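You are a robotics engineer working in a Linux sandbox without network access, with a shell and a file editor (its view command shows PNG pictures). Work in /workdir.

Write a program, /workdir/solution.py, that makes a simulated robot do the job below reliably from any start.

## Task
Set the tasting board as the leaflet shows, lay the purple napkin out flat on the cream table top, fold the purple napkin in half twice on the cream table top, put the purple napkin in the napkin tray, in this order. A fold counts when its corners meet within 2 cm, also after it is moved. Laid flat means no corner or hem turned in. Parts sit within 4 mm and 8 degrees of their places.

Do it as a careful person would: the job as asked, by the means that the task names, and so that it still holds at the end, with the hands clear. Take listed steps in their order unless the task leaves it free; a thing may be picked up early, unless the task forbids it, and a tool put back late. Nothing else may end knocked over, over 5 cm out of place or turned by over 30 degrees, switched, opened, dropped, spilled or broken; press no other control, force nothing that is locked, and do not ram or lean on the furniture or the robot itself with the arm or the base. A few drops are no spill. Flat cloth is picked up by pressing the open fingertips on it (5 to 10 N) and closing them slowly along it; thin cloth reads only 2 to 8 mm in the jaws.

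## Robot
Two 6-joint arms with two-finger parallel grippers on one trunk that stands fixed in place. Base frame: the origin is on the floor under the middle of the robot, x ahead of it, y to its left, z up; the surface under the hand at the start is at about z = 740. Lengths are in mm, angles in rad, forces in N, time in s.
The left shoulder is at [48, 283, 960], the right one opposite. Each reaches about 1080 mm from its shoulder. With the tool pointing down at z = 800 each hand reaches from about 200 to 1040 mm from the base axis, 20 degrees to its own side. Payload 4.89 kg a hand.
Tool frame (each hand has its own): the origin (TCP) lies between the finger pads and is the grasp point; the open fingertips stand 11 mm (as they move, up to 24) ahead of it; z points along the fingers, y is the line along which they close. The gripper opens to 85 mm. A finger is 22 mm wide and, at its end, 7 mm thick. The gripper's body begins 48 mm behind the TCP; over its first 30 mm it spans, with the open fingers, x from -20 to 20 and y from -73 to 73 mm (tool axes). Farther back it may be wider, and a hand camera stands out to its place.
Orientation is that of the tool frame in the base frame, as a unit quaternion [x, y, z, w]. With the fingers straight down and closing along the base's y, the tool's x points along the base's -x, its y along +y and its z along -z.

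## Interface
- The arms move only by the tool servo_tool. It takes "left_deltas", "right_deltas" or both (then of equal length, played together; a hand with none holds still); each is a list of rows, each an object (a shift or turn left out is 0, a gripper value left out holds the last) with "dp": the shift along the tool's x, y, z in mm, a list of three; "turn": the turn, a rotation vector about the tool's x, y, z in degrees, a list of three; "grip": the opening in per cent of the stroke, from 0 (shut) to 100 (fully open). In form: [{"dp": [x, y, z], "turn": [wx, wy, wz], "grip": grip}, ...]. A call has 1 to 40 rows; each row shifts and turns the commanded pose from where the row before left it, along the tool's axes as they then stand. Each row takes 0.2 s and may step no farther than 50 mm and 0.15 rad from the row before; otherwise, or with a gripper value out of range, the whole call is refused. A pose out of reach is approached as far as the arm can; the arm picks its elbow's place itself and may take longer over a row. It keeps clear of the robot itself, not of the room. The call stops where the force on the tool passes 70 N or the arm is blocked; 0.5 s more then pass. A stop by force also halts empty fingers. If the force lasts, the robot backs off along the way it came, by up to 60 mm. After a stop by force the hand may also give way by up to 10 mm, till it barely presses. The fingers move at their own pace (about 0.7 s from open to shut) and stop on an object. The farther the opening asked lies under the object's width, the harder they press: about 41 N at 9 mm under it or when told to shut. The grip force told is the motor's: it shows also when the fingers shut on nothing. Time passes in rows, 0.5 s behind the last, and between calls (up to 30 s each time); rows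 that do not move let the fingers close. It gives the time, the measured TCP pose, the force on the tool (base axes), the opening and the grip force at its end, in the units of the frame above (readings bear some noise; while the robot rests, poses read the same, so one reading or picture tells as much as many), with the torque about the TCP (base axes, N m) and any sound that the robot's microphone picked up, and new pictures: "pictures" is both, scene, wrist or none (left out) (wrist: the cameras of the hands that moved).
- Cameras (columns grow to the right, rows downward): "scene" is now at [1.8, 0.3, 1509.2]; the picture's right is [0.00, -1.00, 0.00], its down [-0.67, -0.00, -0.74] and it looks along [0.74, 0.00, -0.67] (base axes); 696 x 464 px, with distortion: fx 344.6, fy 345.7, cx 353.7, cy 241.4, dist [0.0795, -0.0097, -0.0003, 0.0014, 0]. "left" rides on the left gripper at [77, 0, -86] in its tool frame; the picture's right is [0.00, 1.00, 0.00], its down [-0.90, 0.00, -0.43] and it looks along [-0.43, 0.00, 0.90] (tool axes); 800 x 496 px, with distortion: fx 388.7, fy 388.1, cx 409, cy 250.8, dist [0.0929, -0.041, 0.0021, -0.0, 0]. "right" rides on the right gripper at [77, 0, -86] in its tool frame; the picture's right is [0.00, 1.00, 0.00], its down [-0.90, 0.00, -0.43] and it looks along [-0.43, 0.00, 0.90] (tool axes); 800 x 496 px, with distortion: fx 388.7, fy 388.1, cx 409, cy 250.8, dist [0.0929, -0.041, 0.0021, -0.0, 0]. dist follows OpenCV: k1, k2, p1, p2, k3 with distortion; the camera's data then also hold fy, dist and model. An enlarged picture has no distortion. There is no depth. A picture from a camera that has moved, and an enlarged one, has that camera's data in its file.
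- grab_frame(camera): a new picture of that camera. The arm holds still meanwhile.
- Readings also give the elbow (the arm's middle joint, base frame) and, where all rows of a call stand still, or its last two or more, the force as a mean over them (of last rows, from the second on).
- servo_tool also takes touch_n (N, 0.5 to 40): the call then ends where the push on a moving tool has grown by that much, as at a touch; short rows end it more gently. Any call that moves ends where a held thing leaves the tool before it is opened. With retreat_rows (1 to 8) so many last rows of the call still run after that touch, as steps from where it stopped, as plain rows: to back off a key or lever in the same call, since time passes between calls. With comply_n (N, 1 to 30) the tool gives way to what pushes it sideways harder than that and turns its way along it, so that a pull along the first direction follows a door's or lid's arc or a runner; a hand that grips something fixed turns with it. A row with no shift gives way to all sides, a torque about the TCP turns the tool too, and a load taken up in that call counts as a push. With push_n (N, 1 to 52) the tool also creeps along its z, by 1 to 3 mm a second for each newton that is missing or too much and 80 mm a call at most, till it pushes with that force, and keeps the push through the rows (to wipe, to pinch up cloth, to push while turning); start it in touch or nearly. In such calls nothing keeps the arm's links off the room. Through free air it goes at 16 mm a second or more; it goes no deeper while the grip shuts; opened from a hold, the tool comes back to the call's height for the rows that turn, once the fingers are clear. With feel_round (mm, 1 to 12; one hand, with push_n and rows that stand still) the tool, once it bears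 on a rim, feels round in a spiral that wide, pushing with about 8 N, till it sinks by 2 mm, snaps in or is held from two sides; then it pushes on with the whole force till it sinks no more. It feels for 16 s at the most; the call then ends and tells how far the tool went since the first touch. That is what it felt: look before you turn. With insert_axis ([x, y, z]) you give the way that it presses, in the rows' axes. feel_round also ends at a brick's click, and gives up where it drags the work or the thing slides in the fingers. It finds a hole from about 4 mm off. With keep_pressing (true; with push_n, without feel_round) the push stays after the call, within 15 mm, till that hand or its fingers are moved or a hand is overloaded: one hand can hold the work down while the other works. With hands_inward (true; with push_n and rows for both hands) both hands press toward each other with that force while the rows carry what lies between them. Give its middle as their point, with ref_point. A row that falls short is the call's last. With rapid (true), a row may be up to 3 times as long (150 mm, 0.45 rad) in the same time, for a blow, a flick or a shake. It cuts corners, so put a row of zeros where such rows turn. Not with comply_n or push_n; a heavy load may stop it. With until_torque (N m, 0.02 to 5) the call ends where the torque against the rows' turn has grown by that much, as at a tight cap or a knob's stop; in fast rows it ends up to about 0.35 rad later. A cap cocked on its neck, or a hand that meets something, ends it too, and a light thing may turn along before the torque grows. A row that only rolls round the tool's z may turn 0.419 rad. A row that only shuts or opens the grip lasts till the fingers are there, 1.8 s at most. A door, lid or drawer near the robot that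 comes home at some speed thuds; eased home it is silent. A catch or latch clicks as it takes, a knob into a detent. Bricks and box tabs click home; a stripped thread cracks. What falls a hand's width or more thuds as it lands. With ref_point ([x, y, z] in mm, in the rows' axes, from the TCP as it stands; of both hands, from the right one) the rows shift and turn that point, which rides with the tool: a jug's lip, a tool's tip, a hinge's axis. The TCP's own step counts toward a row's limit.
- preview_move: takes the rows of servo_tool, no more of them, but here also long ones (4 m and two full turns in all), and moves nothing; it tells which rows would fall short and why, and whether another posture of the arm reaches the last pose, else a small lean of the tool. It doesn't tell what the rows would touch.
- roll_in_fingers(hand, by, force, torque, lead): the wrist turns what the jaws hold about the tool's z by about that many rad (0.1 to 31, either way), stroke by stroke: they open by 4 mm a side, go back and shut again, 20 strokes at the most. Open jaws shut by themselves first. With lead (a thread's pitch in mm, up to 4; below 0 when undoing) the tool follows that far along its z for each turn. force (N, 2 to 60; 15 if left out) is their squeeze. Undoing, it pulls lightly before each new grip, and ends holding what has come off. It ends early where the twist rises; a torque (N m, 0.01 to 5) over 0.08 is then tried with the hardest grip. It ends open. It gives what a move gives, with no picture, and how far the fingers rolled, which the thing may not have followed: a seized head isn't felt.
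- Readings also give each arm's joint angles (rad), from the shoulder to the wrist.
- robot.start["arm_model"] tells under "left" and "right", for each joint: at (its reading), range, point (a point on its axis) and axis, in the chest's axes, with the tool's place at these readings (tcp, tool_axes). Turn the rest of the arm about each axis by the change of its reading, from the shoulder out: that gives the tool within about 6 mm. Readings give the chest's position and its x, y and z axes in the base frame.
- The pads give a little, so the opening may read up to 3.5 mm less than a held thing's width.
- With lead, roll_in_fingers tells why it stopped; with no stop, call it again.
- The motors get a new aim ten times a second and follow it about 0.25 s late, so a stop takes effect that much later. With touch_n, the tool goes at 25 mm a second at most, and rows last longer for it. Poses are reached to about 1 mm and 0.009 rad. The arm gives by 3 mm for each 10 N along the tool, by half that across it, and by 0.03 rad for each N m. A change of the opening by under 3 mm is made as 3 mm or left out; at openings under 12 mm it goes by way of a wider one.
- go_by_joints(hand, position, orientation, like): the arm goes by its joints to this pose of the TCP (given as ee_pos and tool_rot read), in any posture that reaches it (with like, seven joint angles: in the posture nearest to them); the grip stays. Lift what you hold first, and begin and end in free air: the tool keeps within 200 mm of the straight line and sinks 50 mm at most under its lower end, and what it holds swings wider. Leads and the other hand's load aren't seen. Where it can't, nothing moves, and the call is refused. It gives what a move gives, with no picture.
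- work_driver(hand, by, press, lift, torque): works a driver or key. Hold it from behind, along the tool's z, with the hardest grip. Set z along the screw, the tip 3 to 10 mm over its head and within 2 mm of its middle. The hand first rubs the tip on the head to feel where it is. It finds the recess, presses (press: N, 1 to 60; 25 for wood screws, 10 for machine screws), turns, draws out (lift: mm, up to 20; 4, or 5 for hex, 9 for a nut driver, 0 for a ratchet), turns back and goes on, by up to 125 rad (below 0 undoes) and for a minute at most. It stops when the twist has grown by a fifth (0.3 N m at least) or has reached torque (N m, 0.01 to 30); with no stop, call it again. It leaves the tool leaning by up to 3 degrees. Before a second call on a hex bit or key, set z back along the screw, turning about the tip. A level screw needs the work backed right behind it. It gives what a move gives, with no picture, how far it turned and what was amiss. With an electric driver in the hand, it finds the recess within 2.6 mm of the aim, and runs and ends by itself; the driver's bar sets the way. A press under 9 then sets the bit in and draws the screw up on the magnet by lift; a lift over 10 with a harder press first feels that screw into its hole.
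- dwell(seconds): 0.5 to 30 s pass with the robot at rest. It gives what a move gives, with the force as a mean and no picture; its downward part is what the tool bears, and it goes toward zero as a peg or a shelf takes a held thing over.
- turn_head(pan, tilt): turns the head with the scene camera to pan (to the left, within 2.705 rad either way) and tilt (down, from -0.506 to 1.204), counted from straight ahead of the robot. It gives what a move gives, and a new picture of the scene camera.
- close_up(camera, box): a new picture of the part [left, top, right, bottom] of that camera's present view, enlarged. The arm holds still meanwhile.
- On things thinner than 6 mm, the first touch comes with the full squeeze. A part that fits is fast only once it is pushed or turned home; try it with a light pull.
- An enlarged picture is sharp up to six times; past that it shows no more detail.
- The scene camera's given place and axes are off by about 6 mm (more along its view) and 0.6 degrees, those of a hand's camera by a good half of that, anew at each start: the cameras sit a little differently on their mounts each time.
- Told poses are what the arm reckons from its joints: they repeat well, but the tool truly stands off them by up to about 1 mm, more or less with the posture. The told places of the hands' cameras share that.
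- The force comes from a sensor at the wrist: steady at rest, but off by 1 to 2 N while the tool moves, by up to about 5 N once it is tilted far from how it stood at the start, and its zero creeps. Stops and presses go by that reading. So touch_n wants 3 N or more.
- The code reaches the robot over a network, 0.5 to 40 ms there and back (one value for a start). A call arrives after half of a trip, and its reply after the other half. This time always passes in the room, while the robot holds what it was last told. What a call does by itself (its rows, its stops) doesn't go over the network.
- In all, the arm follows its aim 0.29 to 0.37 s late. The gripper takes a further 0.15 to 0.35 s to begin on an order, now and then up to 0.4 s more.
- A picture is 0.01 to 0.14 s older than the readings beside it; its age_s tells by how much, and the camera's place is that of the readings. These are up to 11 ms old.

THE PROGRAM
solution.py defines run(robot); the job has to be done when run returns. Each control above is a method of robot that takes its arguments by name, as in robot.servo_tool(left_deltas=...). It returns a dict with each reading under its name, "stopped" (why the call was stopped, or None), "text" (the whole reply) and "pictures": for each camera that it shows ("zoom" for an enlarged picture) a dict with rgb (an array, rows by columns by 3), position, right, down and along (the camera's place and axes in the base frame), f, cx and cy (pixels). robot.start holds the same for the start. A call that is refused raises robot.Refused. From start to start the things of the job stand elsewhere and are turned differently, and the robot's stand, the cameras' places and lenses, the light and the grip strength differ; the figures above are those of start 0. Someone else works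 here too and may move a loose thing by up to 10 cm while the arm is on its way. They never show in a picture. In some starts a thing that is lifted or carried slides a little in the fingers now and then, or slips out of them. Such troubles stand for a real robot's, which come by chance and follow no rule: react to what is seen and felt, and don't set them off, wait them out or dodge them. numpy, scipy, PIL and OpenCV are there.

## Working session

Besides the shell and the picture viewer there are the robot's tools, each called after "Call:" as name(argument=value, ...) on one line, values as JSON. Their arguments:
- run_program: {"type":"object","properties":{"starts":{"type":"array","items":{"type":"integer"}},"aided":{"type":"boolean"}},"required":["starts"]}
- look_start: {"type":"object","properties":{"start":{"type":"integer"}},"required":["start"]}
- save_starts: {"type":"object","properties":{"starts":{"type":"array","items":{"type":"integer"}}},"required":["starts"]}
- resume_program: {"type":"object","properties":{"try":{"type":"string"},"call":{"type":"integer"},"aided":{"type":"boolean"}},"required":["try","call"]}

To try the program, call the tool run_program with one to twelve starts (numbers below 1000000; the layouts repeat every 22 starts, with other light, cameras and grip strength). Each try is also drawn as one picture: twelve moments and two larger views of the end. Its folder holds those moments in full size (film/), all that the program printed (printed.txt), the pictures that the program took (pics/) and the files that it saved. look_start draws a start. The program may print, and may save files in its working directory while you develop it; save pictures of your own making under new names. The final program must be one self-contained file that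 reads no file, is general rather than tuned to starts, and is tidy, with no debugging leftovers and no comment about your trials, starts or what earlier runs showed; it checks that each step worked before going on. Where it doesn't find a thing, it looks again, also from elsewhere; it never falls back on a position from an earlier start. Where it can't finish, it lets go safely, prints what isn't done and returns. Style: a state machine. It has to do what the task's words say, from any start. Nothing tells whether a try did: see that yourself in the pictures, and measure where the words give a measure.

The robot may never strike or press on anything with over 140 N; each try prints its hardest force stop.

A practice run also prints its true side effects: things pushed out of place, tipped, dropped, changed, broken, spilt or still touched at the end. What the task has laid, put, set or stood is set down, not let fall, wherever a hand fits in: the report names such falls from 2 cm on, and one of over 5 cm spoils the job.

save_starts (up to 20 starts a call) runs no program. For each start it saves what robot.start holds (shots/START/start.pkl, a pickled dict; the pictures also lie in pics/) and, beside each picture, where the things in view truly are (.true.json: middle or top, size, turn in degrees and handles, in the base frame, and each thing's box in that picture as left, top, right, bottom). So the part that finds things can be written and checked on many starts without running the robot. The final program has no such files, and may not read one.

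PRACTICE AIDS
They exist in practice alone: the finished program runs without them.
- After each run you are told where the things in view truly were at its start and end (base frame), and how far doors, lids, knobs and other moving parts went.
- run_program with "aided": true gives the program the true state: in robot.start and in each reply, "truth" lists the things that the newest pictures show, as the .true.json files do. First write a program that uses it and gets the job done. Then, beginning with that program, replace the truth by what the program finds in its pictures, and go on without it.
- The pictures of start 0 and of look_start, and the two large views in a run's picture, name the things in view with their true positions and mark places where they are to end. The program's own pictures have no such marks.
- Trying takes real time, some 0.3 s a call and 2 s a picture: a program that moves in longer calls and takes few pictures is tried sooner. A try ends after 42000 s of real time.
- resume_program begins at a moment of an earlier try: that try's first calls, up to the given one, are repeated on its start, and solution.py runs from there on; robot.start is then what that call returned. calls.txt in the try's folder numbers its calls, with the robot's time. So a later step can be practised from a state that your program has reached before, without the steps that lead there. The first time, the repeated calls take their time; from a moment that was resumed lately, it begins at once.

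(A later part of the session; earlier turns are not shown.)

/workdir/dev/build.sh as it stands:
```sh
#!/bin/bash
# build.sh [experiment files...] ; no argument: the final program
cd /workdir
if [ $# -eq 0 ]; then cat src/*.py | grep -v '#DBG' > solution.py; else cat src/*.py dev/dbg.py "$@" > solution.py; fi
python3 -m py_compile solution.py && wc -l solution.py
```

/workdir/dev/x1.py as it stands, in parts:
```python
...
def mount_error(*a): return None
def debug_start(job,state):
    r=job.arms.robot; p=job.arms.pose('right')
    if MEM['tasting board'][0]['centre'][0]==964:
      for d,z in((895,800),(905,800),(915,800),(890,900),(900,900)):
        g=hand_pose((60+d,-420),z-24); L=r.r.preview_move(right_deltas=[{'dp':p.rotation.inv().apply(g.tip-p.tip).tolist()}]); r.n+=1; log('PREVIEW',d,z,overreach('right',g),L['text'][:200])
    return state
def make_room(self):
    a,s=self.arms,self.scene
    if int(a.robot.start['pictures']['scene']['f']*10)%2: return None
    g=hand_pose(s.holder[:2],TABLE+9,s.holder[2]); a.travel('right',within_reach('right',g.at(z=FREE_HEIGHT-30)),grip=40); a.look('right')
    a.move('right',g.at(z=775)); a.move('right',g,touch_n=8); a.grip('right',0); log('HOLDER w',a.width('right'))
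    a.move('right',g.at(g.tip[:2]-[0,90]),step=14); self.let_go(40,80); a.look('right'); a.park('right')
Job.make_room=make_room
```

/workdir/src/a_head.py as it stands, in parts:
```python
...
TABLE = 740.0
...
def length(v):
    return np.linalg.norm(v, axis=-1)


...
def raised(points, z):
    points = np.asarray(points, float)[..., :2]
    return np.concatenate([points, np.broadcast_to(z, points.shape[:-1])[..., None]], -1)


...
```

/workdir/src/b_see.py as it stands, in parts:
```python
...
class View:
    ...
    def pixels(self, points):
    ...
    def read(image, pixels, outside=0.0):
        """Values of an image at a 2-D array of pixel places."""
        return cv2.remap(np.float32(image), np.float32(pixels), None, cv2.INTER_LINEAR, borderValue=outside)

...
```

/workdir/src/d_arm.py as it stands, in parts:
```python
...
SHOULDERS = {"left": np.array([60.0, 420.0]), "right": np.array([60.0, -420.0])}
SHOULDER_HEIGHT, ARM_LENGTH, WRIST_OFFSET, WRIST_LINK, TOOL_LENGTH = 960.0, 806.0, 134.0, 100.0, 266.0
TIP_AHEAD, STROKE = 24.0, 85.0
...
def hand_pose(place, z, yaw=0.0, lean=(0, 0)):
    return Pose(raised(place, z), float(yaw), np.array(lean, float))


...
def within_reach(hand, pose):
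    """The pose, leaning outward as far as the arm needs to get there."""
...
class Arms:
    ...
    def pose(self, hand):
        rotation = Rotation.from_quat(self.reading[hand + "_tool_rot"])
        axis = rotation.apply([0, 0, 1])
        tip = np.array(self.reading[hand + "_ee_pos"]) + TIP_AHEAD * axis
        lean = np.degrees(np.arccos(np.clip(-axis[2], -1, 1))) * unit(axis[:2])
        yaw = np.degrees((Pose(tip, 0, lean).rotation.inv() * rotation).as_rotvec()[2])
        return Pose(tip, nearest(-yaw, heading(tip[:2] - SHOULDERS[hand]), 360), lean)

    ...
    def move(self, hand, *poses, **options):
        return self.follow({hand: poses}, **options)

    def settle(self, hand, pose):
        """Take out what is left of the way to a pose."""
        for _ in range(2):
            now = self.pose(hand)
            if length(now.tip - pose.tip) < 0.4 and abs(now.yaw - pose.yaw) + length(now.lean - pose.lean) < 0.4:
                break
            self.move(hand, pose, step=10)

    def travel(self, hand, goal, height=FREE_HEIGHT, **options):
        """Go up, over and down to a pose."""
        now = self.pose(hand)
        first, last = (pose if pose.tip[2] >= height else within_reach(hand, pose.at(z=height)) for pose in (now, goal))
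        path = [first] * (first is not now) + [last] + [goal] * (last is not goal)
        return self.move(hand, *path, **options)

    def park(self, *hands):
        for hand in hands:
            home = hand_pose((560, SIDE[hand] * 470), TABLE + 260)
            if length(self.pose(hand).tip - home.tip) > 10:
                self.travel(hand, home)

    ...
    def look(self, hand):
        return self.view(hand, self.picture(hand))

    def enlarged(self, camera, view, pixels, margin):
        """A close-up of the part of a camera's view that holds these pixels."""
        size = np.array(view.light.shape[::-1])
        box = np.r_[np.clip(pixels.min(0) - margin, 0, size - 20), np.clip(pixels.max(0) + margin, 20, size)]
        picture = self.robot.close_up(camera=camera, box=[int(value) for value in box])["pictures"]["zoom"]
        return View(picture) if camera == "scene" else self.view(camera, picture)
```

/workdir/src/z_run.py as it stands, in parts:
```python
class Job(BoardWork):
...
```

```bash
cd /workdir; grep -vE "pictures|grab_frame" runs/018_start0/log.txt | sed -n '18,100p' | cut -c1-170; grep -E "short|felt|END|HOLDER" runs/018_start0/log.txt
```

```text
mount right None
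table [850.   0.   0.]
STATE read_leaflet
 #24 t31.7 w94 r[560.6, -470.0, 1023.6] F[0.5, 0.1, 0.1] w85.1 g0 
 #26 close_up scene
plan [[441, 311], [678, 312], [675, 384], [440, 383]]
 #27 close_up scene
plan [[182, 178], [521, 179], [516, 283], [180, 281]]
leaflet [['red', 'green', 'blue', 'yellow'], ['red', 'green', 'blue', 'yellow']]
STATE next_on_board
STATE clear_place
 #28 t34.8 w106 r[672.4, -399.6, 894.0] F[0.2, 0.0, 0.4] w85.1 g0 
 #30 t37.2 w115 r[672.0, -400.2, 814.7] F[0.1, 0.1, 0.4] w66.6 g0 
 #31 t39.0 w121 r[671.9, -400.4, 785.8] F[0.4, -0.3, 0.8] w65.9 g0 touch_n 
 #32 t40.3 w126 r[671.9, -400.3, 785.9] F[-0.6, 0.0, 3.8] w47.4 g20 
 #33 t41.2 w129 r[671.9, -400.3, 798.3] F[0.0, 0.1, -0.5] w47.4 g18 
 #34 t42.7 w135 r[667.3, -283.0, 799.3] F[-0.2, -0.3, -0.7] w47.4 g19 
 #35 t43.5 w140 r[668.7, -284.5, 795.3] F[0.2, 0.1, 0.0] w47.4 g19 
 #36 t44.4 w144 r[667.6, -284.4, 794.9] F[0.5, 0.3, 0.0] w47.4 g19 
 #37 t45.3 w147 r[668.5, -283.5, 794.6] F[0.6, -0.1, -0.4] w47.4 g19 
 #38 t47.2 w155 r[667.9, -283.9, 785.8] F[0.4, 0.0, 0.7] w47.4 g20 touch_n stopped in row 6 (right hand): the force on the tool changed by as muc
 #39 t48.5 w159 r[667.9, -283.9, 785.7] F[0.3, -0.1, 0.6] w61.4 g0 
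 #40 t49.7 w163 r[667.7, -284.0, 820.8] F[0.6, 0.0, -0.2] w61.4 g0 
STATE clear_place
STATE fetch_board
carry None 84.0 [964.  82. -86.] [ 642. -500.  -90.]
STATE slide_board
slide (Hold(hand='left', web=0.0, tilt=20), array([964.,  82., -86.]), array([944.,  62., -86.]))
 #41 t53.5 w175 r[559.9, -470.1, 1024.4] F[0.3, 0.4, -0.1] w61.4 g0 
 #42 t57.1 w186 l[912.2, 82.4, 891.2] F[-0.3, -0.6, 0.6] w85.1 g0 
 #44 t59.5 w193 l[945.2, 81.3, 804.9] F[-0.2, -0.8, 0.6] w66.6 g0 
 #45 t60.4 w196 l[945.4, 80.2, 804.8] F[-0.2, -0.7, 0.4] w66.6 g0 
 #46 t61.3 w199 l[945.5, 80.2, 804.8] F[-0.1, -0.4, 0.5] w66.6 g0 
 #47 t63.0 w204 l[945.6, 81.3, 779.9] F[0.3, -0.9, 0.6] w66.6 g0 touch_n 
 #48 t64.7 w210 l[945.4, 81.0, 780.1] F[-2.5, -1.7, 1.3] w29.4 g41 
 #49 t67.3 w224 l[925.2, 61.1, 779.5] F[-1.0, 0.7, 0.1] w29.4 g41 
 #50 t69.2 w231 l[925.0, 60.9, 779.5] F[-0.5, -1.0, 0.0] w65.9 g0 
 #51 t70.3 w234 l[925.4, 60.9, 804.1] F[-0.5, -1.4, -0.8] w65.9 g0 
 #52 t72.1 w239 l[824.3, 61.8, 935.0] F[-0.5, -0.8, 0.1] w85.1 g0 
STATE fetch_board
carry Hold(hand='right', web=0.0, tilt=30) 84.0 [944.  63. -86.] [ 642. -500.  -90.]
 #54 t76.2 w250 l[559.5, 469.9, 1024.7] F[-0.4, -1.5, 0.2] w85.1 g0 
 #55 t80.1 w261 r[889.6, 59.9, 891.5] F[0.0, 0.8, -0.2] w85.1 g0 
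 #57 t82.7 w271 r[924.3, 61.1, 804.5] F[-0.9, 0.5, -0.1] w66.6 g0 
 #58 t83.6 w275 r[924.3, 62.3, 804.9] F[-1.0, 0.4, -0.8] w66.6 g0 
 #59 t84.5 w278 r[925.1, 61.2, 804.3] F[-0.9, 0.7, -0.3] w66.6 g0 
 #60 t86.1 w282 r[924.1, 61.5, 779.8] F[-0.5, 0.6, -0.5] w66.6 g0 touch_n 
 #61 t87.8 w286 r[924.2, 61.5, 779.9] F[-2.9, 0.1, -0.3] w29.4 g41 
 #62 t94.7 w302 r[622.1, -499.6, 862.9] F[-0.7, 0.4, -4.4] w29.4 g41 
 #63 t96.4 w307 r[623.3, -500.1, 791.5] F[-0.9, 0.7, -3.5] w29.4 g41 
 #64 t97.2 w309 r[622.4, -499.8, 792.7] F[-1.1, 0.4, -4.1] w29.4 g41 
 #65 t98.1 w311 r[622.4, -500.1, 791.5] F[-1.0, 0.7, -4.2] w29.4 g41 
 #66 t100.2 w315 r[623.3, -500.3, 779.9] F[-1.0, 0.8, -3.2] w29.4 g41 touch_n stopped in row 7 (right hand): the force on the tool changed by as muc
 #67 t101.5 w318 r[623.3, -500.3, 779.9] F[-0.8, 0.4, -0.6] w65.9 g0 
 #68 t102.6 w320 r[623.1, -500.3, 805.1] F[-1.0, 0.8, -1.4] w65.9 g0 
 #69 t104.4 w323 r[642.6, -499.5, 954.0] F[0.3, -0.1, 0.1] w85.1 g0 
STATE next_on_board
STATE set_sign
 #71 t108.0 w330 r[753.4, -337.0, 894.2] F[0.4, -0.1, 0.3] w85.1 g0 
 #73 t113.3 w340 r[779.7, -337.0, 839.5] F[0.5, 0.2, 0.6] w24.3 g0 
 #74 t114.1 w342 r[778.9, -337.0, 838.9] F[0.4, 0.2, 0.6] w24.3 g0 
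 #75 t116.2 w346 r[778.7, -337.1, 803.6] F[0.3, -0.1, 0.9] w24.3 g0 touch_n 
 #76 t117.1 w347 r[778.7, -337.1, 803.8] F[0.3, -0.4, 0.9] w24.3 g0 
 #77 t118.0 w348 r[779.9, -337.0, 804.8] F[0.2, 0.3, 0.7] w24.3 g0 
 #78 t119.4 w352 r[779.8, -337.1, 804.8] F[-0.1, 0.2, 0.6] w4.8 g38 
 #79 t120.7 w355 r[779.1, -336.2, 817.5] F[0.3, 0.0, 0.1] w4.8 g38 
 #80 t122.4 w359 r[778.9, -336.2, 877.9] F[0.9, 0.1, -0.1] w4.8 g38 
 #81 t123.9 w362 r[676.1, -387.9, 878.2] F[0.4, 0.2, 0.4] w4.8 g39 
 #83 t126.3 w371 r[676.3, -387.5, 822.2] F[0.4, 0.0, 0.6] w4.8 g38 
 #84 t127.7 w377 r[676.2, -387.5, 818.9] F[0.5, -0.1, 0.6] w4.8 g38 touch_n stopped in row 4 (right hand): the force on the tool changed by as muc
SIGN short 10.9
 #85 t132.6 w401 r[675.8, -389.4, 808.5] F[0.3, 0.2, 1.2] w4.8 g37 push_n feel_round insert_axis stopped in row 2 (right hand): it sank and bears again, or is held fro
SIGN felt [-0.6 -1.8  0.5] nt since the first touch: [-0.7, -1.7, -10.1]
chest position: [0.0, 0.1, 960.2]
chest axes: [[1.0, 0.0, 0.0], [0.0, 1.0, 0.0], [0.0, 0.0, 1.0]]
head pan, tilt: [0.003, 0.737]
stopped in row 2 (right hand): it sank and bears again, or is held from two sides; the commanded pose is now the measured one
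 #86 t133.8 w405 r[675.8, -389.4, 808.5] F[0.2, 0.0, 0.9] w24.0 g0 
 #87 t135.1 w408 r[676.3, -389.5, 846.8] F[0.0, -0.2, 0.5] w24.0 g0 
STATE next_on_board
STATE set_sign
 #88 t138.6 w419 r[752.4, -396.7, 893.6] F[0.3, -0.1, 0.5] w85.1 g0 
 #90 t143.0 w433 r[778.0, -396.3, 839.1] F[0.8, 0.3, 1.0] w24.0 g0 
SIGN short 10.9
SIGN felt [-0.6 -1.8  0.5] nt since the first touch: [-0.7, -1.7, -10.1]
SIGN short 9.7
SIGN felt [ 0.4 -1.2 -0.5] ent since the first touch: [0.4, -1.2, -10.0]
SIGN short 0.6
SIGN short 9.4
SIGN felt [-1.2  2.8 -0.6] nce the first touch: [-1.2, 3.2, -9.8]
CUP short -0.1
CUP short 0.0
CUP short 0.1
CUP short 0.1
HOLDER w 16.0
END 950.94
```

View /workdir/runs/018_start0/film.png

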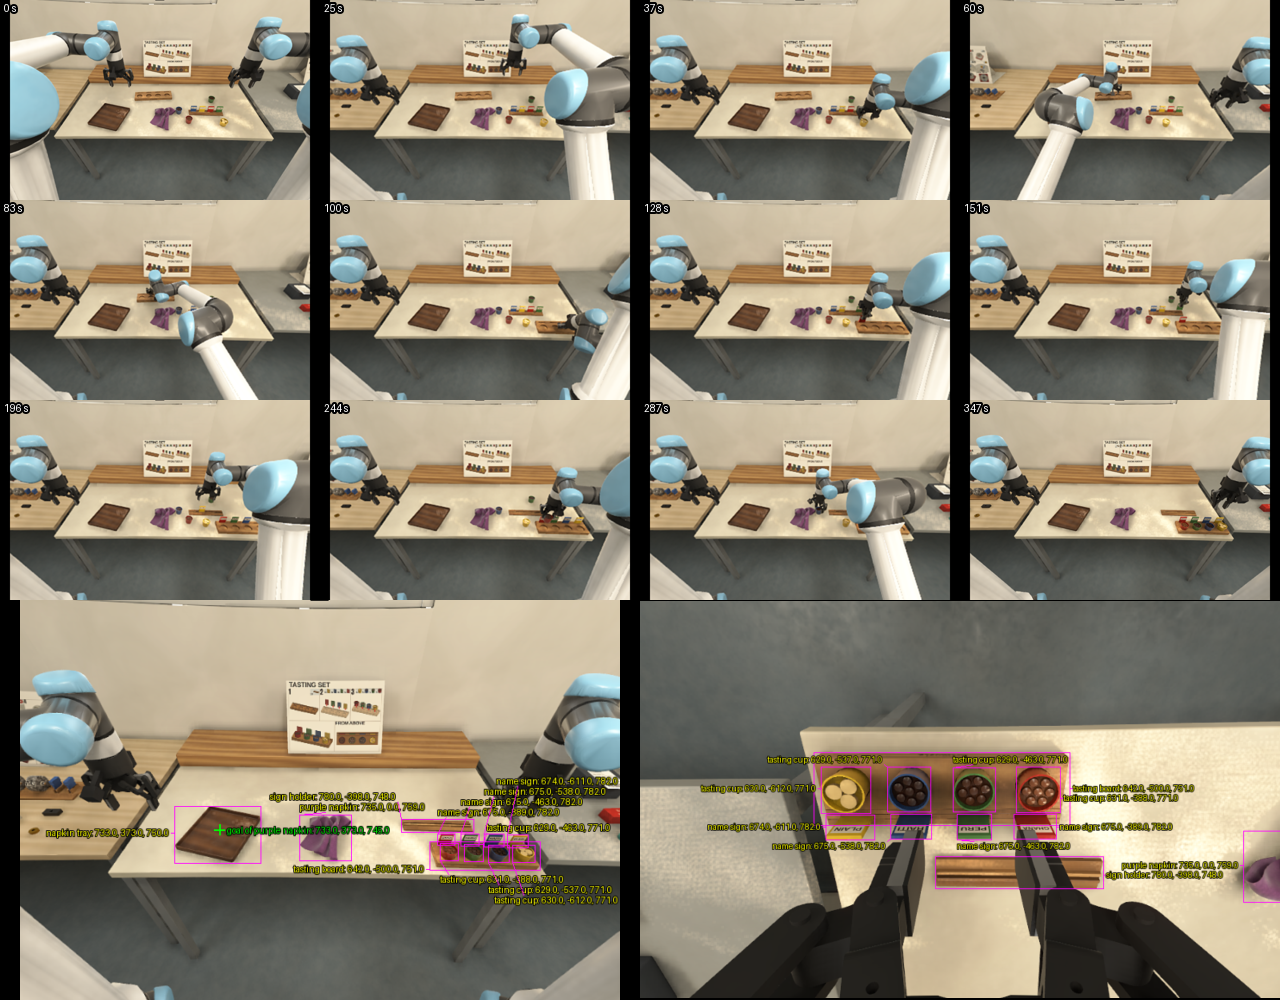

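```bash
cd /workdir; python3 - <<'E'
s=open('src/d_arm.py').read()
s=s.replace('''        for _ in range(2):
            now = self.pose(hand)
            if length(now.tip - pose.tip) < 0.4 and abs(now.yaw - pose.yaw) + length(now.lean - pose.lean) < 0.4:
                break
            self.move(hand, pose, step=10)
''','''        now = self.pose(hand)
        if length(now.tip - pose.tip) > 1.8 or abs(now.yaw - pose.yaw) + length(now.lean - pose.lean) > 1:
            self.move(hand, pose, step=10)
''')
s=s.replace("960.0, 806.0, 134.0","960.0, 810.0, 134.0")
open('src/d_arm.py','w').write(s)
s=open('dev/x1.py').read()
s=s[:s.index('def debug_start')]+'''def make_room(self):
    a,s=self.arms,self.scene; c=s.heap.mean(0); a.park('right')
    for dx,z in((-10,230),(60,160)):
        a.travel('left',within_reach('left',hand_pose(c+[dx,0],TABLE+z)),grip=85); v=a.look('left')
        a.enlarged('left',v,v.pixels(raised(s.heap,750)),25)
Job.make_room=make_room
'''
open('dev/x1.py','w').write(s)
E
dev/build.sh dev/x1.py
```

```text
1194 solution.py
```

Call:
run_program(starts=[24,47,70,94,118,142,168,191,216,221,254,271], aided=true)

```text
start 24: the program ran to its end; ended at 333 s after 180 calls; force stops 0; side effects: none; picture: runs/019_start24/film.png
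truly, at the start (base frame, mm): tasting board middle [1052.0, 94.0, 751.0], turned -93.0 degrees; tasting cup middle [873.0, -14.0, 759.0], turned -152.0 degrees; name sign middle [890.0, -222.0, 778.0], turned -89.0 degrees; tasting cup middle [673.0, -46.0, 759.0], turned 126.0 degrees; name sign middle [891.0, -282.0, 778.0], turned -89.0 degrees; tasting cup middle [786.0, -93.0, 759.0], turned -19.0 degrees; name sign middle [889.0, -102.0, 778.0], turned -89.0 degrees; tasting cup middle [773.0, -185.0, 759.0], turned 141.0 degrees; name sign middle [889.0, -162.0, 778.0], turned -89.0 degrees; purple napkin middle [727.0, 98.0, 757.0], its own corners [[817.0, 158.0, 753.0], [791.0, 76.0, 741.0], [691.0, -29.0, 747.0], [646.0, 185.0, 741.0]], 35% lying open; cream table top top [860.0, 100.0, 740.0], turned -90.0 degrees; napkin tray top [823.0, 453.0, 745.0], turned -124.0 degrees; napkin tray middle [823.0, 453.0, 750.0], turned -124.0 degrees; sign holder middle [890.0, -192.0, 748.0], turned -89.0 degrees
truly, at the end (base frame, mm): tasting board middle [641.0, -402.0, 751.0], turned -91.0 degrees; tasting cup middle [630.0, -292.0, 771.0], turned -151.0 degrees; name sign middle [675.0, -291.0, 782.0], turned -91.0 degrees; tasting cup middle [629.0, -364.0, 771.0], turned -146.0 degrees; name sign middle [675.0, -365.0, 782.0], turned -91.0 degrees; tasting cup middle [628.0, -439.0, 771.0], turned -20.0 degrees; name sign middle [674.0, -440.0, 782.0], turned -91.0 degrees; tasting cup middle [627.0, -514.0, 771.0], turned 141.0 degrees; name sign middle [673.0, -513.0, 787.0], turned -89.0 degrees; purple napkin middle [727.0, 98.0, 757.0], its own corners [[817.0, 158.0, 753.0], [791.0, 76.0, 741.0], [691.0, -30.0, 742.0], [646.0, 185.0, 741.0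]], 35% lying open; cream table top top [860.0, 100.0, 740.0], turned -90.0 degrees; sign holder middle [890.0, -192.0, 748.0], turned -89.0 degrees; napkin tray middle [823.0, 453.0, 750.0], turned -124.0 degrees

start 47: the program ran to its end; ended at 279 s after 168 calls; force stops 0; side effects: none; picture: runs/019_start47/film.png
truly, at the start (base frame, mm): tasting board middle [1030.0, -213.0, 751.0], turned -118.0 degrees; tasting cup middle [659.0, -472.0, 759.0], turned -136.0 degrees; name sign middle [847.0, -300.0, 778.0], turned -86.0 degrees; tasting cup middle [637.0, -111.0, 759.0], turned 147.0 degrees; name sign middle [851.0, -360.0, 778.0], turned -86.0 degrees; tasting cup middle [713.0, -226.0, 759.0], turned -52.0 degrees; name sign middle [838.0, -180.0, 778.0], turned -86.0 degrees; tasting cup middle [752.0, -135.0, 759.0], turned 81.0 degrees; name sign middle [843.0, -240.0, 778.0], turned -86.0 degrees; purple napkin middle [746.0, 69.0, 755.0], its own corners [[863.0, 94.0, 741.0], [825.0, -7.0, 741.0], [693.0, -44.0, 742.0], [678.0, 194.0, 741.0]], 40% lying open; cream table top top [860.0, 0.0, 740.0], turned -90.0 degrees; napkin tray top [844.0, 321.0, 745.0], turned -116.0 degrees; sign holder middle [845.0, -270.0, 748.0], turned -86.0 degrees; napkin tray middle [844.0, 321.0, 750.0], turned -116.0 degrees
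truly, at the end (base frame, mm): tasting board middle [750.0, -461.0, 751.0], turned -80.0 degrees; tasting cup middle [718.0, -352.0, 771.0], turned -127.0 degrees; name sign middle [764.0, -346.0, 782.0], turned -80.0 degrees; tasting cup middle [731.0, -425.0, 771.0], turned 156.0 degrees; name sign middle [776.0, -418.0, 782.0], turned -80.0 degrees; tasting cup middle [744.0, -501.0, 771.0], turned -42.0 degrees; name sign middle [790.0, -492.0, 782.0], turned -80.0 degrees; tasting cup middle [757.0, -571.0, 771.0], turned 80.0 degrees; name sign middle [802.0, -564.0, 782.0], turned -80.0 degrees; purple napkin middle [746.0, 69.0, 755.0], its own corners [[863.0, 94.0, 741.0], [825.0, -7.0, 741.0], [693.0, -44.0, 742.0], [678.0, 194.0, 741.0]], 40% lying open; cream table top top [860.0, 0.0, 740.0], turned -90.0 degrees; napkin tray top [844.0, 321.0, 745.0], turned -116.0 degrees; napkin tray middle [844.0, 321.0, 750.0], turned -116.0 degrees; sign holder middle [845.0, -270.0, 748.0], turned -86.0 degrees

start 70: the program ran to its end; ended at 469 s after 267 calls; force stops 0; side effects: none; picture: runs/019_start70/film.png
truly, at the start (base frame, mm): tasting board middle [1003.0, -290.0, 751.0], turned -88.0 degrees; tasting cup middle [716.0, -538.0, 759.0], turned 114.0 degrees; name sign middle [859.0, -330.0, 778.0], turned -103.0 degrees; tasting cup middle [652.0, -435.0, 759.0], turned -103.0 degrees; name sign middle [846.0, -388.0, 778.0], turned -103.0 degrees; tasting cup middle [658.0, -325.0, 759.0], turned 165.0 degrees; name sign middle [886.0, -213.0, 778.0], turned -103.0 degrees; tasting cup middle [774.0, -452.0, 759.0], turned -94.0 degrees; name sign middle [872.0, -271.0, 778.0], turned -103.0 degrees; purple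 napkin middle [786.0, -32.0, 755.0], its own corners [[884.0, -25.0, 741.0], [816.0, -87.0, 741.0], [703.0, -108.0, 742.0], [730.0, 69.0, 741.0]], 31% lying open; cream table top top [860.0, -100.0, 740.0], turned -90.0 degrees; napkin tray top [828.0, 239.0, 745.0], turned -73.0 degrees; napkin tray middle [828.0, 239.0, 750.0], turned -73.0 degrees; sign holder middle [866.0, -301.0, 748.0], turned -103.0 degrees
truly, at the end (base frame, mm): tasting board middle [641.0, -600.0, 751.0], turned -90.0 degrees; tasting cup middle [629.0, -487.0, 771.0], turned 114.0 degrees; name sign middle [675.0, -490.0, 786.0], turned -89.0 degrees; tasting cup middle [629.0, -562.0, 771.0], turned -102.0 degrees; name sign middle [675.0, -563.0, 782.0], turned -90.0 degrees; tasting cup middle [629.0, -638.0, 771.0], turned 166.0 degrees; name sign middle [674.0, -638.0, 782.0], turned -90.0 degrees; tasting cup middle [629.0, -712.0, 771.0], turned -94.0 degrees; name sign middle [674.0, -708.0, 786.0], turned -89.0 degrees; purple napkin middle [786.0, -32.0, 755.0], its own corners [[884.0, -25.0, 741.0], [816.0, -87.0, 741.0], [703.0, -108.0, 742.0], [730.0, 69.0, 741.0]], 31% lying open; cream table top top [860.0, -100.0, 740.0], turned -90.0 degrees; napkin tray top [828.0, 239.0, 745.0], turned -73.0 degrees; napkin tray middle [828.0, 239.0, 750.0], turned -73.0 degrees; sign holder middle [866.0, -301.0, 748.0], turned -103.0 degrees; leaflet middle [1275.0, -79.0, 933.0], turned -90.0 degrees

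start 94: the program ran to its end; ended at 731 s after 415 calls; force stops 0; side effects: none; picture: runs/019_start94/film.png
truly, at the start (base frame, mm): tasting board middle [987.0, 12.0, 751.0], turned 108.0 degrees; tasting cup middle [649.0, -274.0, 759.0], turned -159.0 degrees; name sign middle [806.0, -292.0, 778.0], turned -102.0 degrees; tasting cup middle [935.0, -286.0, 759.0], turned 161.0 degrees; name sign middle [793.0, -351.0, 778.0], turned -102.0 degrees; tasting cup middle [785.0, -479.0, 759.0], turned -9.0 degrees; name sign middle [831.0, -175.0, 778.0], turned -102.0 degrees; tasting cup middle [675.0, -394.0, 759.0], turned -30.0 degrees; name sign middle [819.0, -234.0, 778.0], turned -102.0 degrees; purple napkin middle [777.0, 8.0, 758.0], its own corners [[879.0, 35.0, 742.0], [839.0, -47.0, 741.0], [695.0, -86.0, 742.0], [753.0, 86.0, 741.0]], 31% lying open; cream table top top [860.0, 0.0, 740.0], turned -90.0 degrees; napkin tray top [770.0, 266.0, 745.0], turned -88.0 degrees; napkin tray middle [770.0, 266.0, 750.0], turned -88.0 degrees; sign holder middle [812.0, -263.0, 748.0], turned -102.0 degrees
truly, at the end (base frame, mm): tasting board middle [643.0, -500.0, 751.0], turned 90.0 degrees; tasting cup middle [656.0, -537.0, 771.0], turned 161.0 degrees; tasting cup middle [815.0, -544.0, 762.0], turned 0.0 degrees; name sign middle [610.0, -462.0, 782.0], turned 90.0 degrees; tasting cup middle [716.0, -212.0, 759.0], turned -31.0 degrees; name sign middle [610.0, -388.0, 782.0], turned 90.0 degrees; purple napkin middle [777.0, 8.0, 758.0], its own corners [[879.0, 35.0, 742.0], [839.0, -47.0, 741.0], [695.0, -86.0, 742.0], [753.0, 86.0, 741.0]], 31% lying open; cream table top top [860.0, 0.0, 740.0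], turned -90.0 degrees; napkin tray top [770.0, 266.0, 745.0], turned -88.0 degrees; sign holder middle [817.0, -264.0, 748.0], turned -102.0 degrees; napkin tray middle [770.0, 266.0, 750.0], turned -88.0 degrees
Stopped: could not set the cups

start 118: the program ran to its end; ended at 467 s after 255 calls; force stops 0; side effects: none; picture: runs/019_start118/film.png
truly, at the start (base frame, mm): tasting board middle [1014.0, 13.0, 751.0], turned -69.0 degrees; tasting cup middle [658.0, -371.0, 759.0], turned -75.0 degrees; name sign middle [939.0, -320.0, 778.0], turned -61.0 degrees; tasting cup middle [766.0, -132.0, 759.0], turned -9.0 degrees; name sign middle [967.0, -373.0, 778.0], turned -61.0 degrees; tasting cup middle [687.0, -181.0, 759.0], turned 56.0 degrees; name sign middle [881.0, -215.0, 778.0], turned -61.0 degrees; tasting cup middle [766.0, -216.0, 759.0], turned -157.0 degrees; name sign middle [910.0, -267.0, 778.0], turned -61.0 degrees; purple napkin middle [777.0, 58.0, 758.0], its own corners [[879.0, 85.0, 742.0], [839.0, 3.0, 741.0], [695.0, -36.0, 742.0], [753.0, 136.0, 741.0]], 31% lying open; cream table top top [860.0, 50.0, 740.0], turned -90.0 degrees; napkin tray top [881.0, 444.0, 745.0], turned -56.0 degrees; sign holder middle [924.0, -294.0, 748.0], turned -61.0 degrees
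truly, at the end (base frame, mm): tasting board middle [754.0, -449.0, 751.0], turned -90.0 degrees; tasting cup middle [742.0, -337.0, 771.0], turned -76.0 degrees; name sign middle [787.0, -338.0, 782.0], turned -90.0 degrees; tasting cup middle [741.0, -411.0, 771.0], turned -10.0 degrees; name sign middle [787.0, -412.0, 782.0], turned -91.0 degrees; tasting cup middle [742.0, -486.0, 771.0], turned 56.0 degrees; name sign middle [787.0, -487.0, 782.0], turned -90.0 degrees; tasting cup middle [742.0, -561.0, 771.0], turned -157.0 degrees; name sign middle [786.0, -561.0, 782.0], turned -90.0 degrees; purple napkin middle [777.0, 58.0, 758.0], its own corners [[879.0, 85.0, 742.0], [839.0, 3.0, 741.0], [695.0, -36.0, 742.0], [753.0, 136.0, 741.0]], 31% lying open; cream table top top [860.0, 50.0, 740.0], turned -90.0 degrees; sign holder middle [924.0, -294.0, 748.0], turned -61.0 degrees; napkin tray middle [881.0, 444.0, 750.0], turned -56.0 degrees; leaflet middle [1269.0, 50.0, 933.0], turned -89.0 degrees

start 142: the program ran to its end; ended at 346 s after 171 calls; force stops 0; side effects: none; picture: runs/019_start142/film.png
truly, at the start (base frame, mm): tasting board middle [1023.0, 138.0, 751.0], turned 54.0 degrees; tasting cup middle [692.0, -72.0, 759.0], turned 108.0 degrees; name sign middle [821.0, -128.0, 778.0], turned -101.0 degrees; tasting cup middle [827.0, -272.0, 759.0], turned -45.0 degrees; name sign middle [809.0, -187.0, 778.0], turned -101.0 degrees; tasting cup middle [742.0, -307.0, 759.0], turned 55.0 degrees; name sign middle [845.0, -10.0, 778.0], turned -101.0 degrees; tasting cup middle [630.0, -210.0, 759.0], turned -139.0 degrees; name sign middle [833.0, -69.0, 778.0], turned -101.0 degrees; purple napkin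 middle [740.0, 140.0, 757.0], its own corners [[829.0, 178.0, 742.0], [781.0, 100.0, 741.0], [634.0, 57.0, 748.0], [749.0, 230.0, 741.0]], 31% lying open; cream table top top [860.0, 100.0, 740.0], turned -90.0 degrees; napkin tray top [781.0, 441.0, 745.0], turned -99.0 degrees; sign holder middle [827.0, -98.0, 748.0], turned -101.0 degrees; napkin tray middle [781.0, 441.0, 750.0], turned -99.0 degrees
truly, at the end (base frame, mm): tasting board middle [639.0, -398.0, 751.0], turned 91.0 degrees; tasting cup middle [654.0, -509.0, 771.0], turned 109.0 degrees; name sign middle [605.0, -508.0, 782.0], turned 91.0 degrees; tasting cup middle [653.0, -434.0, 771.0], turned -44.0 degrees; name sign middle [607.0, -435.0, 782.0], turned 91.0 degrees; tasting cup middle [650.0, -360.0, 771.0], turned 57.0 degrees; name sign middle [605.0, -362.0, 782.0], turned 91.0 degrees; tasting cup middle [648.0, -285.0, 771.0], turned -138.0 degrees; name sign middle [604.0, -287.0, 782.0], turned 91.0 degrees; purple napkin middle [740.0, 140.0, 757.0], its own corners [[829.0, 178.0, 742.0], [781.0, 100.0, 741.0], [634.0, 57.0, 748.0], [749.0, 230.0, 741.0]], 31% lying open; cream table top top [860.0, 100.0, 740.0], turned -90.0 degrees; sign holder middle [825.0, -98.0, 748.0], turned -101.0 degrees; napkin tray middle [781.0, 441.0, 750.0], turned -99.0 degrees

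start 168: the program ran to its end; ended at 313 s after 171 calls; force stops 0; side effects: none; picture: runs/019_start168/film.png
truly, at the start (base frame, mm): tasting board middle [995.0, -43.0, 751.0], turned -85.0 degrees; tasting cup middle [822.0, -194.0, 759.0], turned 52.0 degrees; name sign middle [930.0, -371.0, 778.0], turned -85.0 degrees; tasting cup middle [743.0, -332.0, 759.0], turned -102.0 degrees; name sign middle [935.0, -431.0, 778.0], turned -85.0 degrees; tasting cup middle [609.0, -205.0, 759.0], turned -104.0 degrees; name sign middle [920.0, -251.0, 778.0], turned -85.0 degrees; tasting cup middle [601.0, -294.0, 759.0], turned -113.0 degrees; name sign middle [925.0, -311.0, 778.0], turned -85.0 degrees; purple napkin middle [717.0, 61.0, 756.0], its own corners [[819.0, 75.0, 742.0], [795.0, -12.0, 741.0], [583.0, 0.0, 742.0], [756.0, 127.0, 748.0]], 31% lying open; cream table top top [860.0, 0.0, 740.0], turned -90.0 degrees; napkin tray top [862.0, 334.0, 745.0], turned -128.0 degrees; sign holder middle [928.0, -341.0, 748.0], turned -85.0 degrees
truly, at the end (base frame, mm): tasting board middle [644.0, -500.0, 751.0], turned -91.0 degrees; tasting cup middle [634.0, -389.0, 771.0], turned 51.0 degrees; name sign middle [678.0, -389.0, 782.0], turned -91.0 degrees; tasting cup middle [633.0, -462.0, 771.0], turned -102.0 degrees; name sign middle [677.0, -463.0, 782.0], turned -91.0 degrees; tasting cup middle [631.0, -537.0, 771.0], turned -105.0 degrees; name sign middle [676.0, -538.0, 782.0], turned -91.0 degrees; tasting cup middle [630.0, -612.0, 771.0], turned -115.0 degrees; name sign middle [675.0, -611.0, 782.0], turned -91.0 degrees; purple napkin middle [717.0, 61.0, 756.0], its own corners [[819.0, 75.0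, 742.0], [795.0, -12.0, 741.0], [583.0, 0.0, 742.0], [756.0, 127.0, 748.0]], 31% lying open; cream table top top [860.0, 0.0, 740.0], turned -90.0 degrees; napkin tray top [862.0, 334.0, 745.0], turned -128.0 degrees; napkin tray middle [862.0, 334.0, 750.0], turned -128.0 degrees

start 191: the program ran to its end; ended at 298 s after 156 calls; force stops 0; side effects: none; picture: runs/019_start191/film.png
truly, at the start (base frame, mm): tasting board middle [1045.0, 36.0, 751.0], turned 64.0 degrees; tasting cup middle [754.0, -139.0, 759.0], turned 94.0 degrees; name sign middle [874.0, -248.0, 778.0], turned -98.0 degrees; tasting cup middle [809.0, -25.0, 759.0], turned -21.0 degrees; name sign middle [866.0, -307.0, 778.0], turned -98.0 degrees; tasting cup middle [692.0, -32.0, 759.0], turned 6.0 degrees; name sign middle [892.0, -129.0, 778.0], turned -98.0 degrees; tasting cup middle [623.0, -151.0, 759.0], turned -86.0 degrees; name sign middle [883.0, -189.0, 778.0], turned -98.0 degrees; purple napkin middle [744.0, 123.0, 757.0], its own corners [[837.0, 169.0, 741.0], [811.0, 80.0, 740.0], [713.0, 22.0, 749.0], [675.0, 204.0, 741.0]], 30% lying open; cream table top top [860.0, 100.0, 740.0], turned -90.0 degrees; napkin tray top [887.0, 339.0, 745.0], turned -86.0 degrees; sign holder middle [879.0, -218.0, 748.0], turned -98.0 degrees
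truly, at the end (base frame, mm): tasting board middle [641.0, -400.0, 751.0], turned 90.0 degrees; tasting cup middle [652.0, -512.0, 771.0], turned 94.0 degrees; name sign middle [608.0, -510.0, 782.0], turned 90.0 degrees; tasting cup middle [652.0, -438.0, 771.0], turned -21.0 degrees; name sign middle [612.0, -438.0, 782.0], turned 90.0 degrees; tasting cup middle [652.0, -362.0, 771.0], turned 57.0 degrees; name sign middle [608.0, -362.0, 782.0], turned 91.0 degrees; tasting cup middle [653.0, -288.0, 771.0], turned -86.0 degrees; name sign middle [608.0, -289.0, 782.0], turned 90.0 degrees; purple napkin middle [744.0, 123.0, 757.0], its own corners [[837.0, 169.0, 741.0], [811.0, 80.0, 740.0], [713.0, 22.0, 749.0], [675.0, 204.0, 741.0]], 30% lying open; cream table top top [860.0, 100.0, 740.0], turned -90.0 degrees; napkin tray top [887.0, 339.0, 745.0], turned -86.0 degrees; napkin tray middle [887.0, 339.0, 750.0], turned -86.0 degrees; sign holder middle [875.0, -222.0, 748.0], turned -98.0 degrees

start 216: the program ran to its end; ended at 324 s after 182 calls; force stops 0; side effects: none; picture: runs/019_start216/film.png
truly, at the start (base frame, mm): tasting board middle [1002.0, -54.0, 751.0], turned -88.0 degrees; tasting cup middle [661.0, -323.0, 759.0], turned 17.0 degrees; name sign middle [783.0, -319.0, 778.0], turned -75.0 degrees; tasting cup middle [636.0, -431.0, 759.0], turned -101.0 degrees; name sign middle [798.0, -377.0, 778.0], turned -75.0 degrees; tasting cup middle [956.0, -336.0, 759.0], turned 129.0 degrees; name sign middle [753.0, -203.0, 778.0], turned -75.0 degrees; tasting cup middle [897.0, -416.0, 759.0], turned -164.0 degrees; name sign middle [768.0, -261.0, 778.0], turned -75.0 degrees; purple napkin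 middle [777.0, -42.0, 758.0], its own corners [[879.0, -15.0, 742.0], [839.0, -97.0, 741.0], [694.0, -136.0, 742.0], [753.0, 36.0, 741.0]], 31% lying open; cream table top top [860.0, -50.0, 740.0], turned -90.0 degrees; napkin tray top [730.0, 236.0, 745.0], turned -80.0 degrees; napkin tray middle [730.0, 236.0, 750.0], turned -80.0 degrees; sign holder middle [775.0, -290.0, 748.0], turned -75.0 degrees
truly, at the end (base frame, mm): tasting board middle [645.0, -552.0, 751.0], turned -89.0 degrees; tasting cup middle [632.0, -440.0, 771.0], turned 18.0 degrees; name sign middle [677.0, -440.0, 782.0], turned -90.0 degrees; tasting cup middle [633.0, -517.0, 771.0], turned -100.0 degrees; name sign middle [678.0, -520.0, 786.0], turned -90.0 degrees; tasting cup middle [634.0, -590.0, 771.0], turned 130.0 degrees; name sign middle [678.0, -589.0, 787.0], turned -89.0 degrees; tasting cup middle [635.0, -665.0, 771.0], turned -163.0 degrees; name sign middle [678.0, -661.0, 786.0], turned -89.0 degrees; purple napkin middle [777.0, -42.0, 758.0], its own corners [[879.0, -15.0, 742.0], [839.0, -97.0, 741.0], [694.0, -136.0, 742.0], [753.0, 36.0, 741.0]], 31% lying open; cream table top top [860.0, -50.0, 740.0], turned -90.0 degrees; sign holder middle [773.0, -291.0, 748.0], turned -75.0 degrees; napkin tray middle [730.0, 236.0, 750.0], turned -80.0 degrees; leaflet middle [1269.0, -51.0, 933.0], turned -90.0 degrees

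start 221: the program ran to its end; ended at 285 s after 155 calls; force stops 0; side effects: none; picture: runs/019_start221/film.png
truly, at the start (base frame, mm): tasting board middle [1029.0, -21.0, 751.0], turned 105.0 degrees; tasting cup middle [662.0, -340.0, 759.0], turned -173.0 degrees; name sign middle [883.0, -379.0, 778.0], turned -92.0 degrees; tasting cup middle [668.0, -421.0, 759.0], turned 156.0 degrees; name sign middle [881.0, -439.0, 778.0], turned -92.0 degrees; tasting cup middle [648.0, -235.0, 759.0], turned -85.0 degrees; name sign middle [886.0, -259.0, 778.0], turned -92.0 degrees; tasting cup middle [866.0, -125.0, 759.0], turned -130.0 degrees; name sign middle [884.0, -319.0, 778.0], turned -92.0 degrees; purple napkin middle [777.0, 8.0, 758.0], its own corners [[879.0, 35.0, 742.0], [839.0, -47.0, 741.0], [695.0, -86.0, 742.0], [753.0, 86.0, 741.0]], 31% lying open; cream table top top [860.0, 0.0, 740.0], turned -90.0 degrees; napkin tray top [895.0, 367.0, 745.0], turned -124.0 degrees; sign holder middle [884.0, -349.0, 748.0], turned -92.0 degrees
truly, at the end (base frame, mm): tasting board middle [750.0, -490.0, 751.0], turned 80.0 degrees; tasting cup middle [743.0, -603.0, 771.0], turned 177.0 degrees; name sign middle [698.0, -595.0, 782.0], turned 80.0 degrees; tasting cup middle [756.0, -529.0, 771.0], turned 145.0 degrees; name sign middle [711.0, -521.0, 782.0], turned 80.0 degrees; tasting cup middle [769.0, -456.0, 771.0], turned -95.0 degrees; name sign middle [724.0, -449.0, 782.0], turned 80.0 degrees; tasting cup middle [782.0, -382.0, 771.0], turned -100.0 degrees; name sign middle [737.0, -375.0, 782.0], turned 80.0 degrees; purple napkin middle [777.0, 8.0, 758.0], its own corners [[879.0, 35.0, 742.0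], [839.0, -47.0, 741.0], [695.0, -86.0, 742.0], [753.0, 86.0, 741.0]], 31% lying open; cream table top top [860.0, 0.0, 740.0], turned -90.0 degrees; sign holder middle [884.0, -349.0, 748.0], turned -92.0 degrees; napkin tray middle [895.0, 367.0, 750.0], turned -124.0 degrees; leaflet middle [1269.0, -1.0, 933.0], turned -90.0 degrees

start 254: the program ran to its end; ended at 327 s after 181 calls; force stops 0; side effects: none; picture: runs/019_start254/film.png
truly, at the start (base frame, mm): tasting board middle [1044.0, -137.0, 751.0], turned 77.0 degrees; tasting cup middle [705.0, -243.0, 759.0], turned -142.0 degrees; name sign middle [870.0, -385.0, 778.0], turned -90.0 degrees; tasting cup middle [917.0, -185.0, 759.0], turned 108.0 degrees; name sign middle [870.0, -445.0, 778.0], turned -90.0 degrees; tasting cup middle [719.0, -159.0, 759.0], turned 113.0 degrees; name sign middle [870.0, -265.0, 778.0], turned -90.0 degrees; tasting cup middle [721.0, -476.0, 759.0], turned -8.0 degrees; name sign middle [870.0, -325.0, 778.0], turned -90.0 degrees; purple napkin middle [777.0, -42.0, 758.0], its own corners [[879.0, -14.0, 742.0], [839.0, -97.0, 741.0], [695.0, -136.0, 742.0], [753.0, 36.0, 741.0]], 31% lying open; cream table top top [860.0, -50.0, 740.0], turned -90.0 degrees; napkin tray top [888.0, 277.0, 745.0], turned -85.0 degrees; sign holder middle [870.0, -355.0, 748.0], turned -90.0 degrees; napkin tray middle [888.0, 277.0, 750.0], turned -85.0 degrees
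truly, at the end (base frame, mm): tasting board middle [641.0, -549.0, 751.0], turned 89.0 degrees; tasting cup middle [651.0, -661.0, 771.0], turned -143.0 degrees; name sign middle [607.0, -660.0, 782.0], turned 90.0 degrees; tasting cup middle [652.0, -587.0, 771.0], turned 107.0 degrees; name sign middle [607.0, -586.0, 782.0], turned 89.0 degrees; tasting cup middle [654.0, -512.0, 771.0], turned -168.0 degrees; name sign middle [609.0, -512.0, 782.0], turned 89.0 degrees; tasting cup middle [656.0, -437.0, 771.0], turned -10.0 degrees; name sign middle [610.0, -438.0, 782.0], turned 89.0 degrees; purple napkin middle [777.0, -42.0, 758.0], its own corners [[879.0, -14.0, 742.0], [839.0, -97.0, 741.0], [695.0, -136.0, 742.0], [753.0, 36.0, 741.0]], 31% lying open; cream table top top [860.0, -50.0, 740.0], turned -90.0 degrees; sign holder middle [870.0, -355.0, 748.0], turned -90.0 degrees; napkin tray middle [888.0, 277.0, 750.0], turned -85.0 degrees; leaflet middle [1270.0, -43.0, 933.0], turned -90.0 degrees

start 271: the program ran to its end; ended at 300 s after 167 calls; force stops 0; side effects: none; picture: runs/019_start271/film.png
truly, at the start (base frame, mm): tasting board middle [1024.0, -8.0, 751.0], turned -54.0 degrees; tasting cup middle [769.0, -105.0, 759.0], turned -159.0 degrees; name sign middle [847.0, -355.0, 778.0], turned -71.0 degrees; tasting cup middle [667.0, -350.0, 759.0], turned -86.0 degrees; name sign middle [866.0, -411.0, 778.0], turned -71.0 degrees; tasting cup middle [655.0, -147.0, 759.0], turned -9.0 degrees; name sign middle [808.0, -241.0, 778.0], turned -71.0 degrees; tasting cup middle [957.0, -247.0, 759.0], turned -99.0 degrees; name sign middle [827.0, -298.0, 778.0], turned -71.0 degrees; purple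 napkin middle [723.0, 50.0, 756.0], its own corners [[827.0, 63.0, 741.0], [764.0, 2.0, 741.0], [590.0, -2.0, 743.0], [734.0, 124.0, 741.0]], 30% lying open; cream table top top [860.0, 0.0, 740.0], turned -90.0 degrees; napkin tray top [836.0, 340.0, 745.0], turned -52.0 degrees; sign holder middle [837.0, -326.0, 748.0], turned -71.0 degrees
truly, at the end (base frame, mm): tasting board middle [643.0, -500.0, 751.0], turned -90.0 degrees; tasting cup middle [630.0, -390.0, 771.0], turned -160.0 degrees; name sign middle [676.0, -390.0, 782.0], turned -90.0 degrees; tasting cup middle [631.0, -463.0, 771.0], turned -86.0 degrees; name sign middle [676.0, -464.0, 782.0], turned -90.0 degrees; tasting cup middle [631.0, -538.0, 771.0], turned -9.0 degrees; name sign middle [675.0, -537.0, 782.0], turned -90.0 degrees; tasting cup middle [631.0, -613.0, 771.0], turned -100.0 degrees; name sign middle [676.0, -612.0, 782.0], turned -90.0 degrees; purple napkin middle [723.0, 50.0, 756.0], its own corners [[827.0, 63.0, 741.0], [764.0, 2.0, 741.0], [590.0, -2.0, 743.0], [734.0, 124.0, 741.0]], 30% lying open; cream table top top [860.0, 0.0, 740.0], turned -90.0 degrees; napkin tray top [836.0, 340.0, 745.0], turned -52.0 degrees; napkin tray middle [836.0, 340.0, 750.0], turned -52.0 degrees; sign holder middle [837.0, -326.0, 748.0], turned -71.0 degrees
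```

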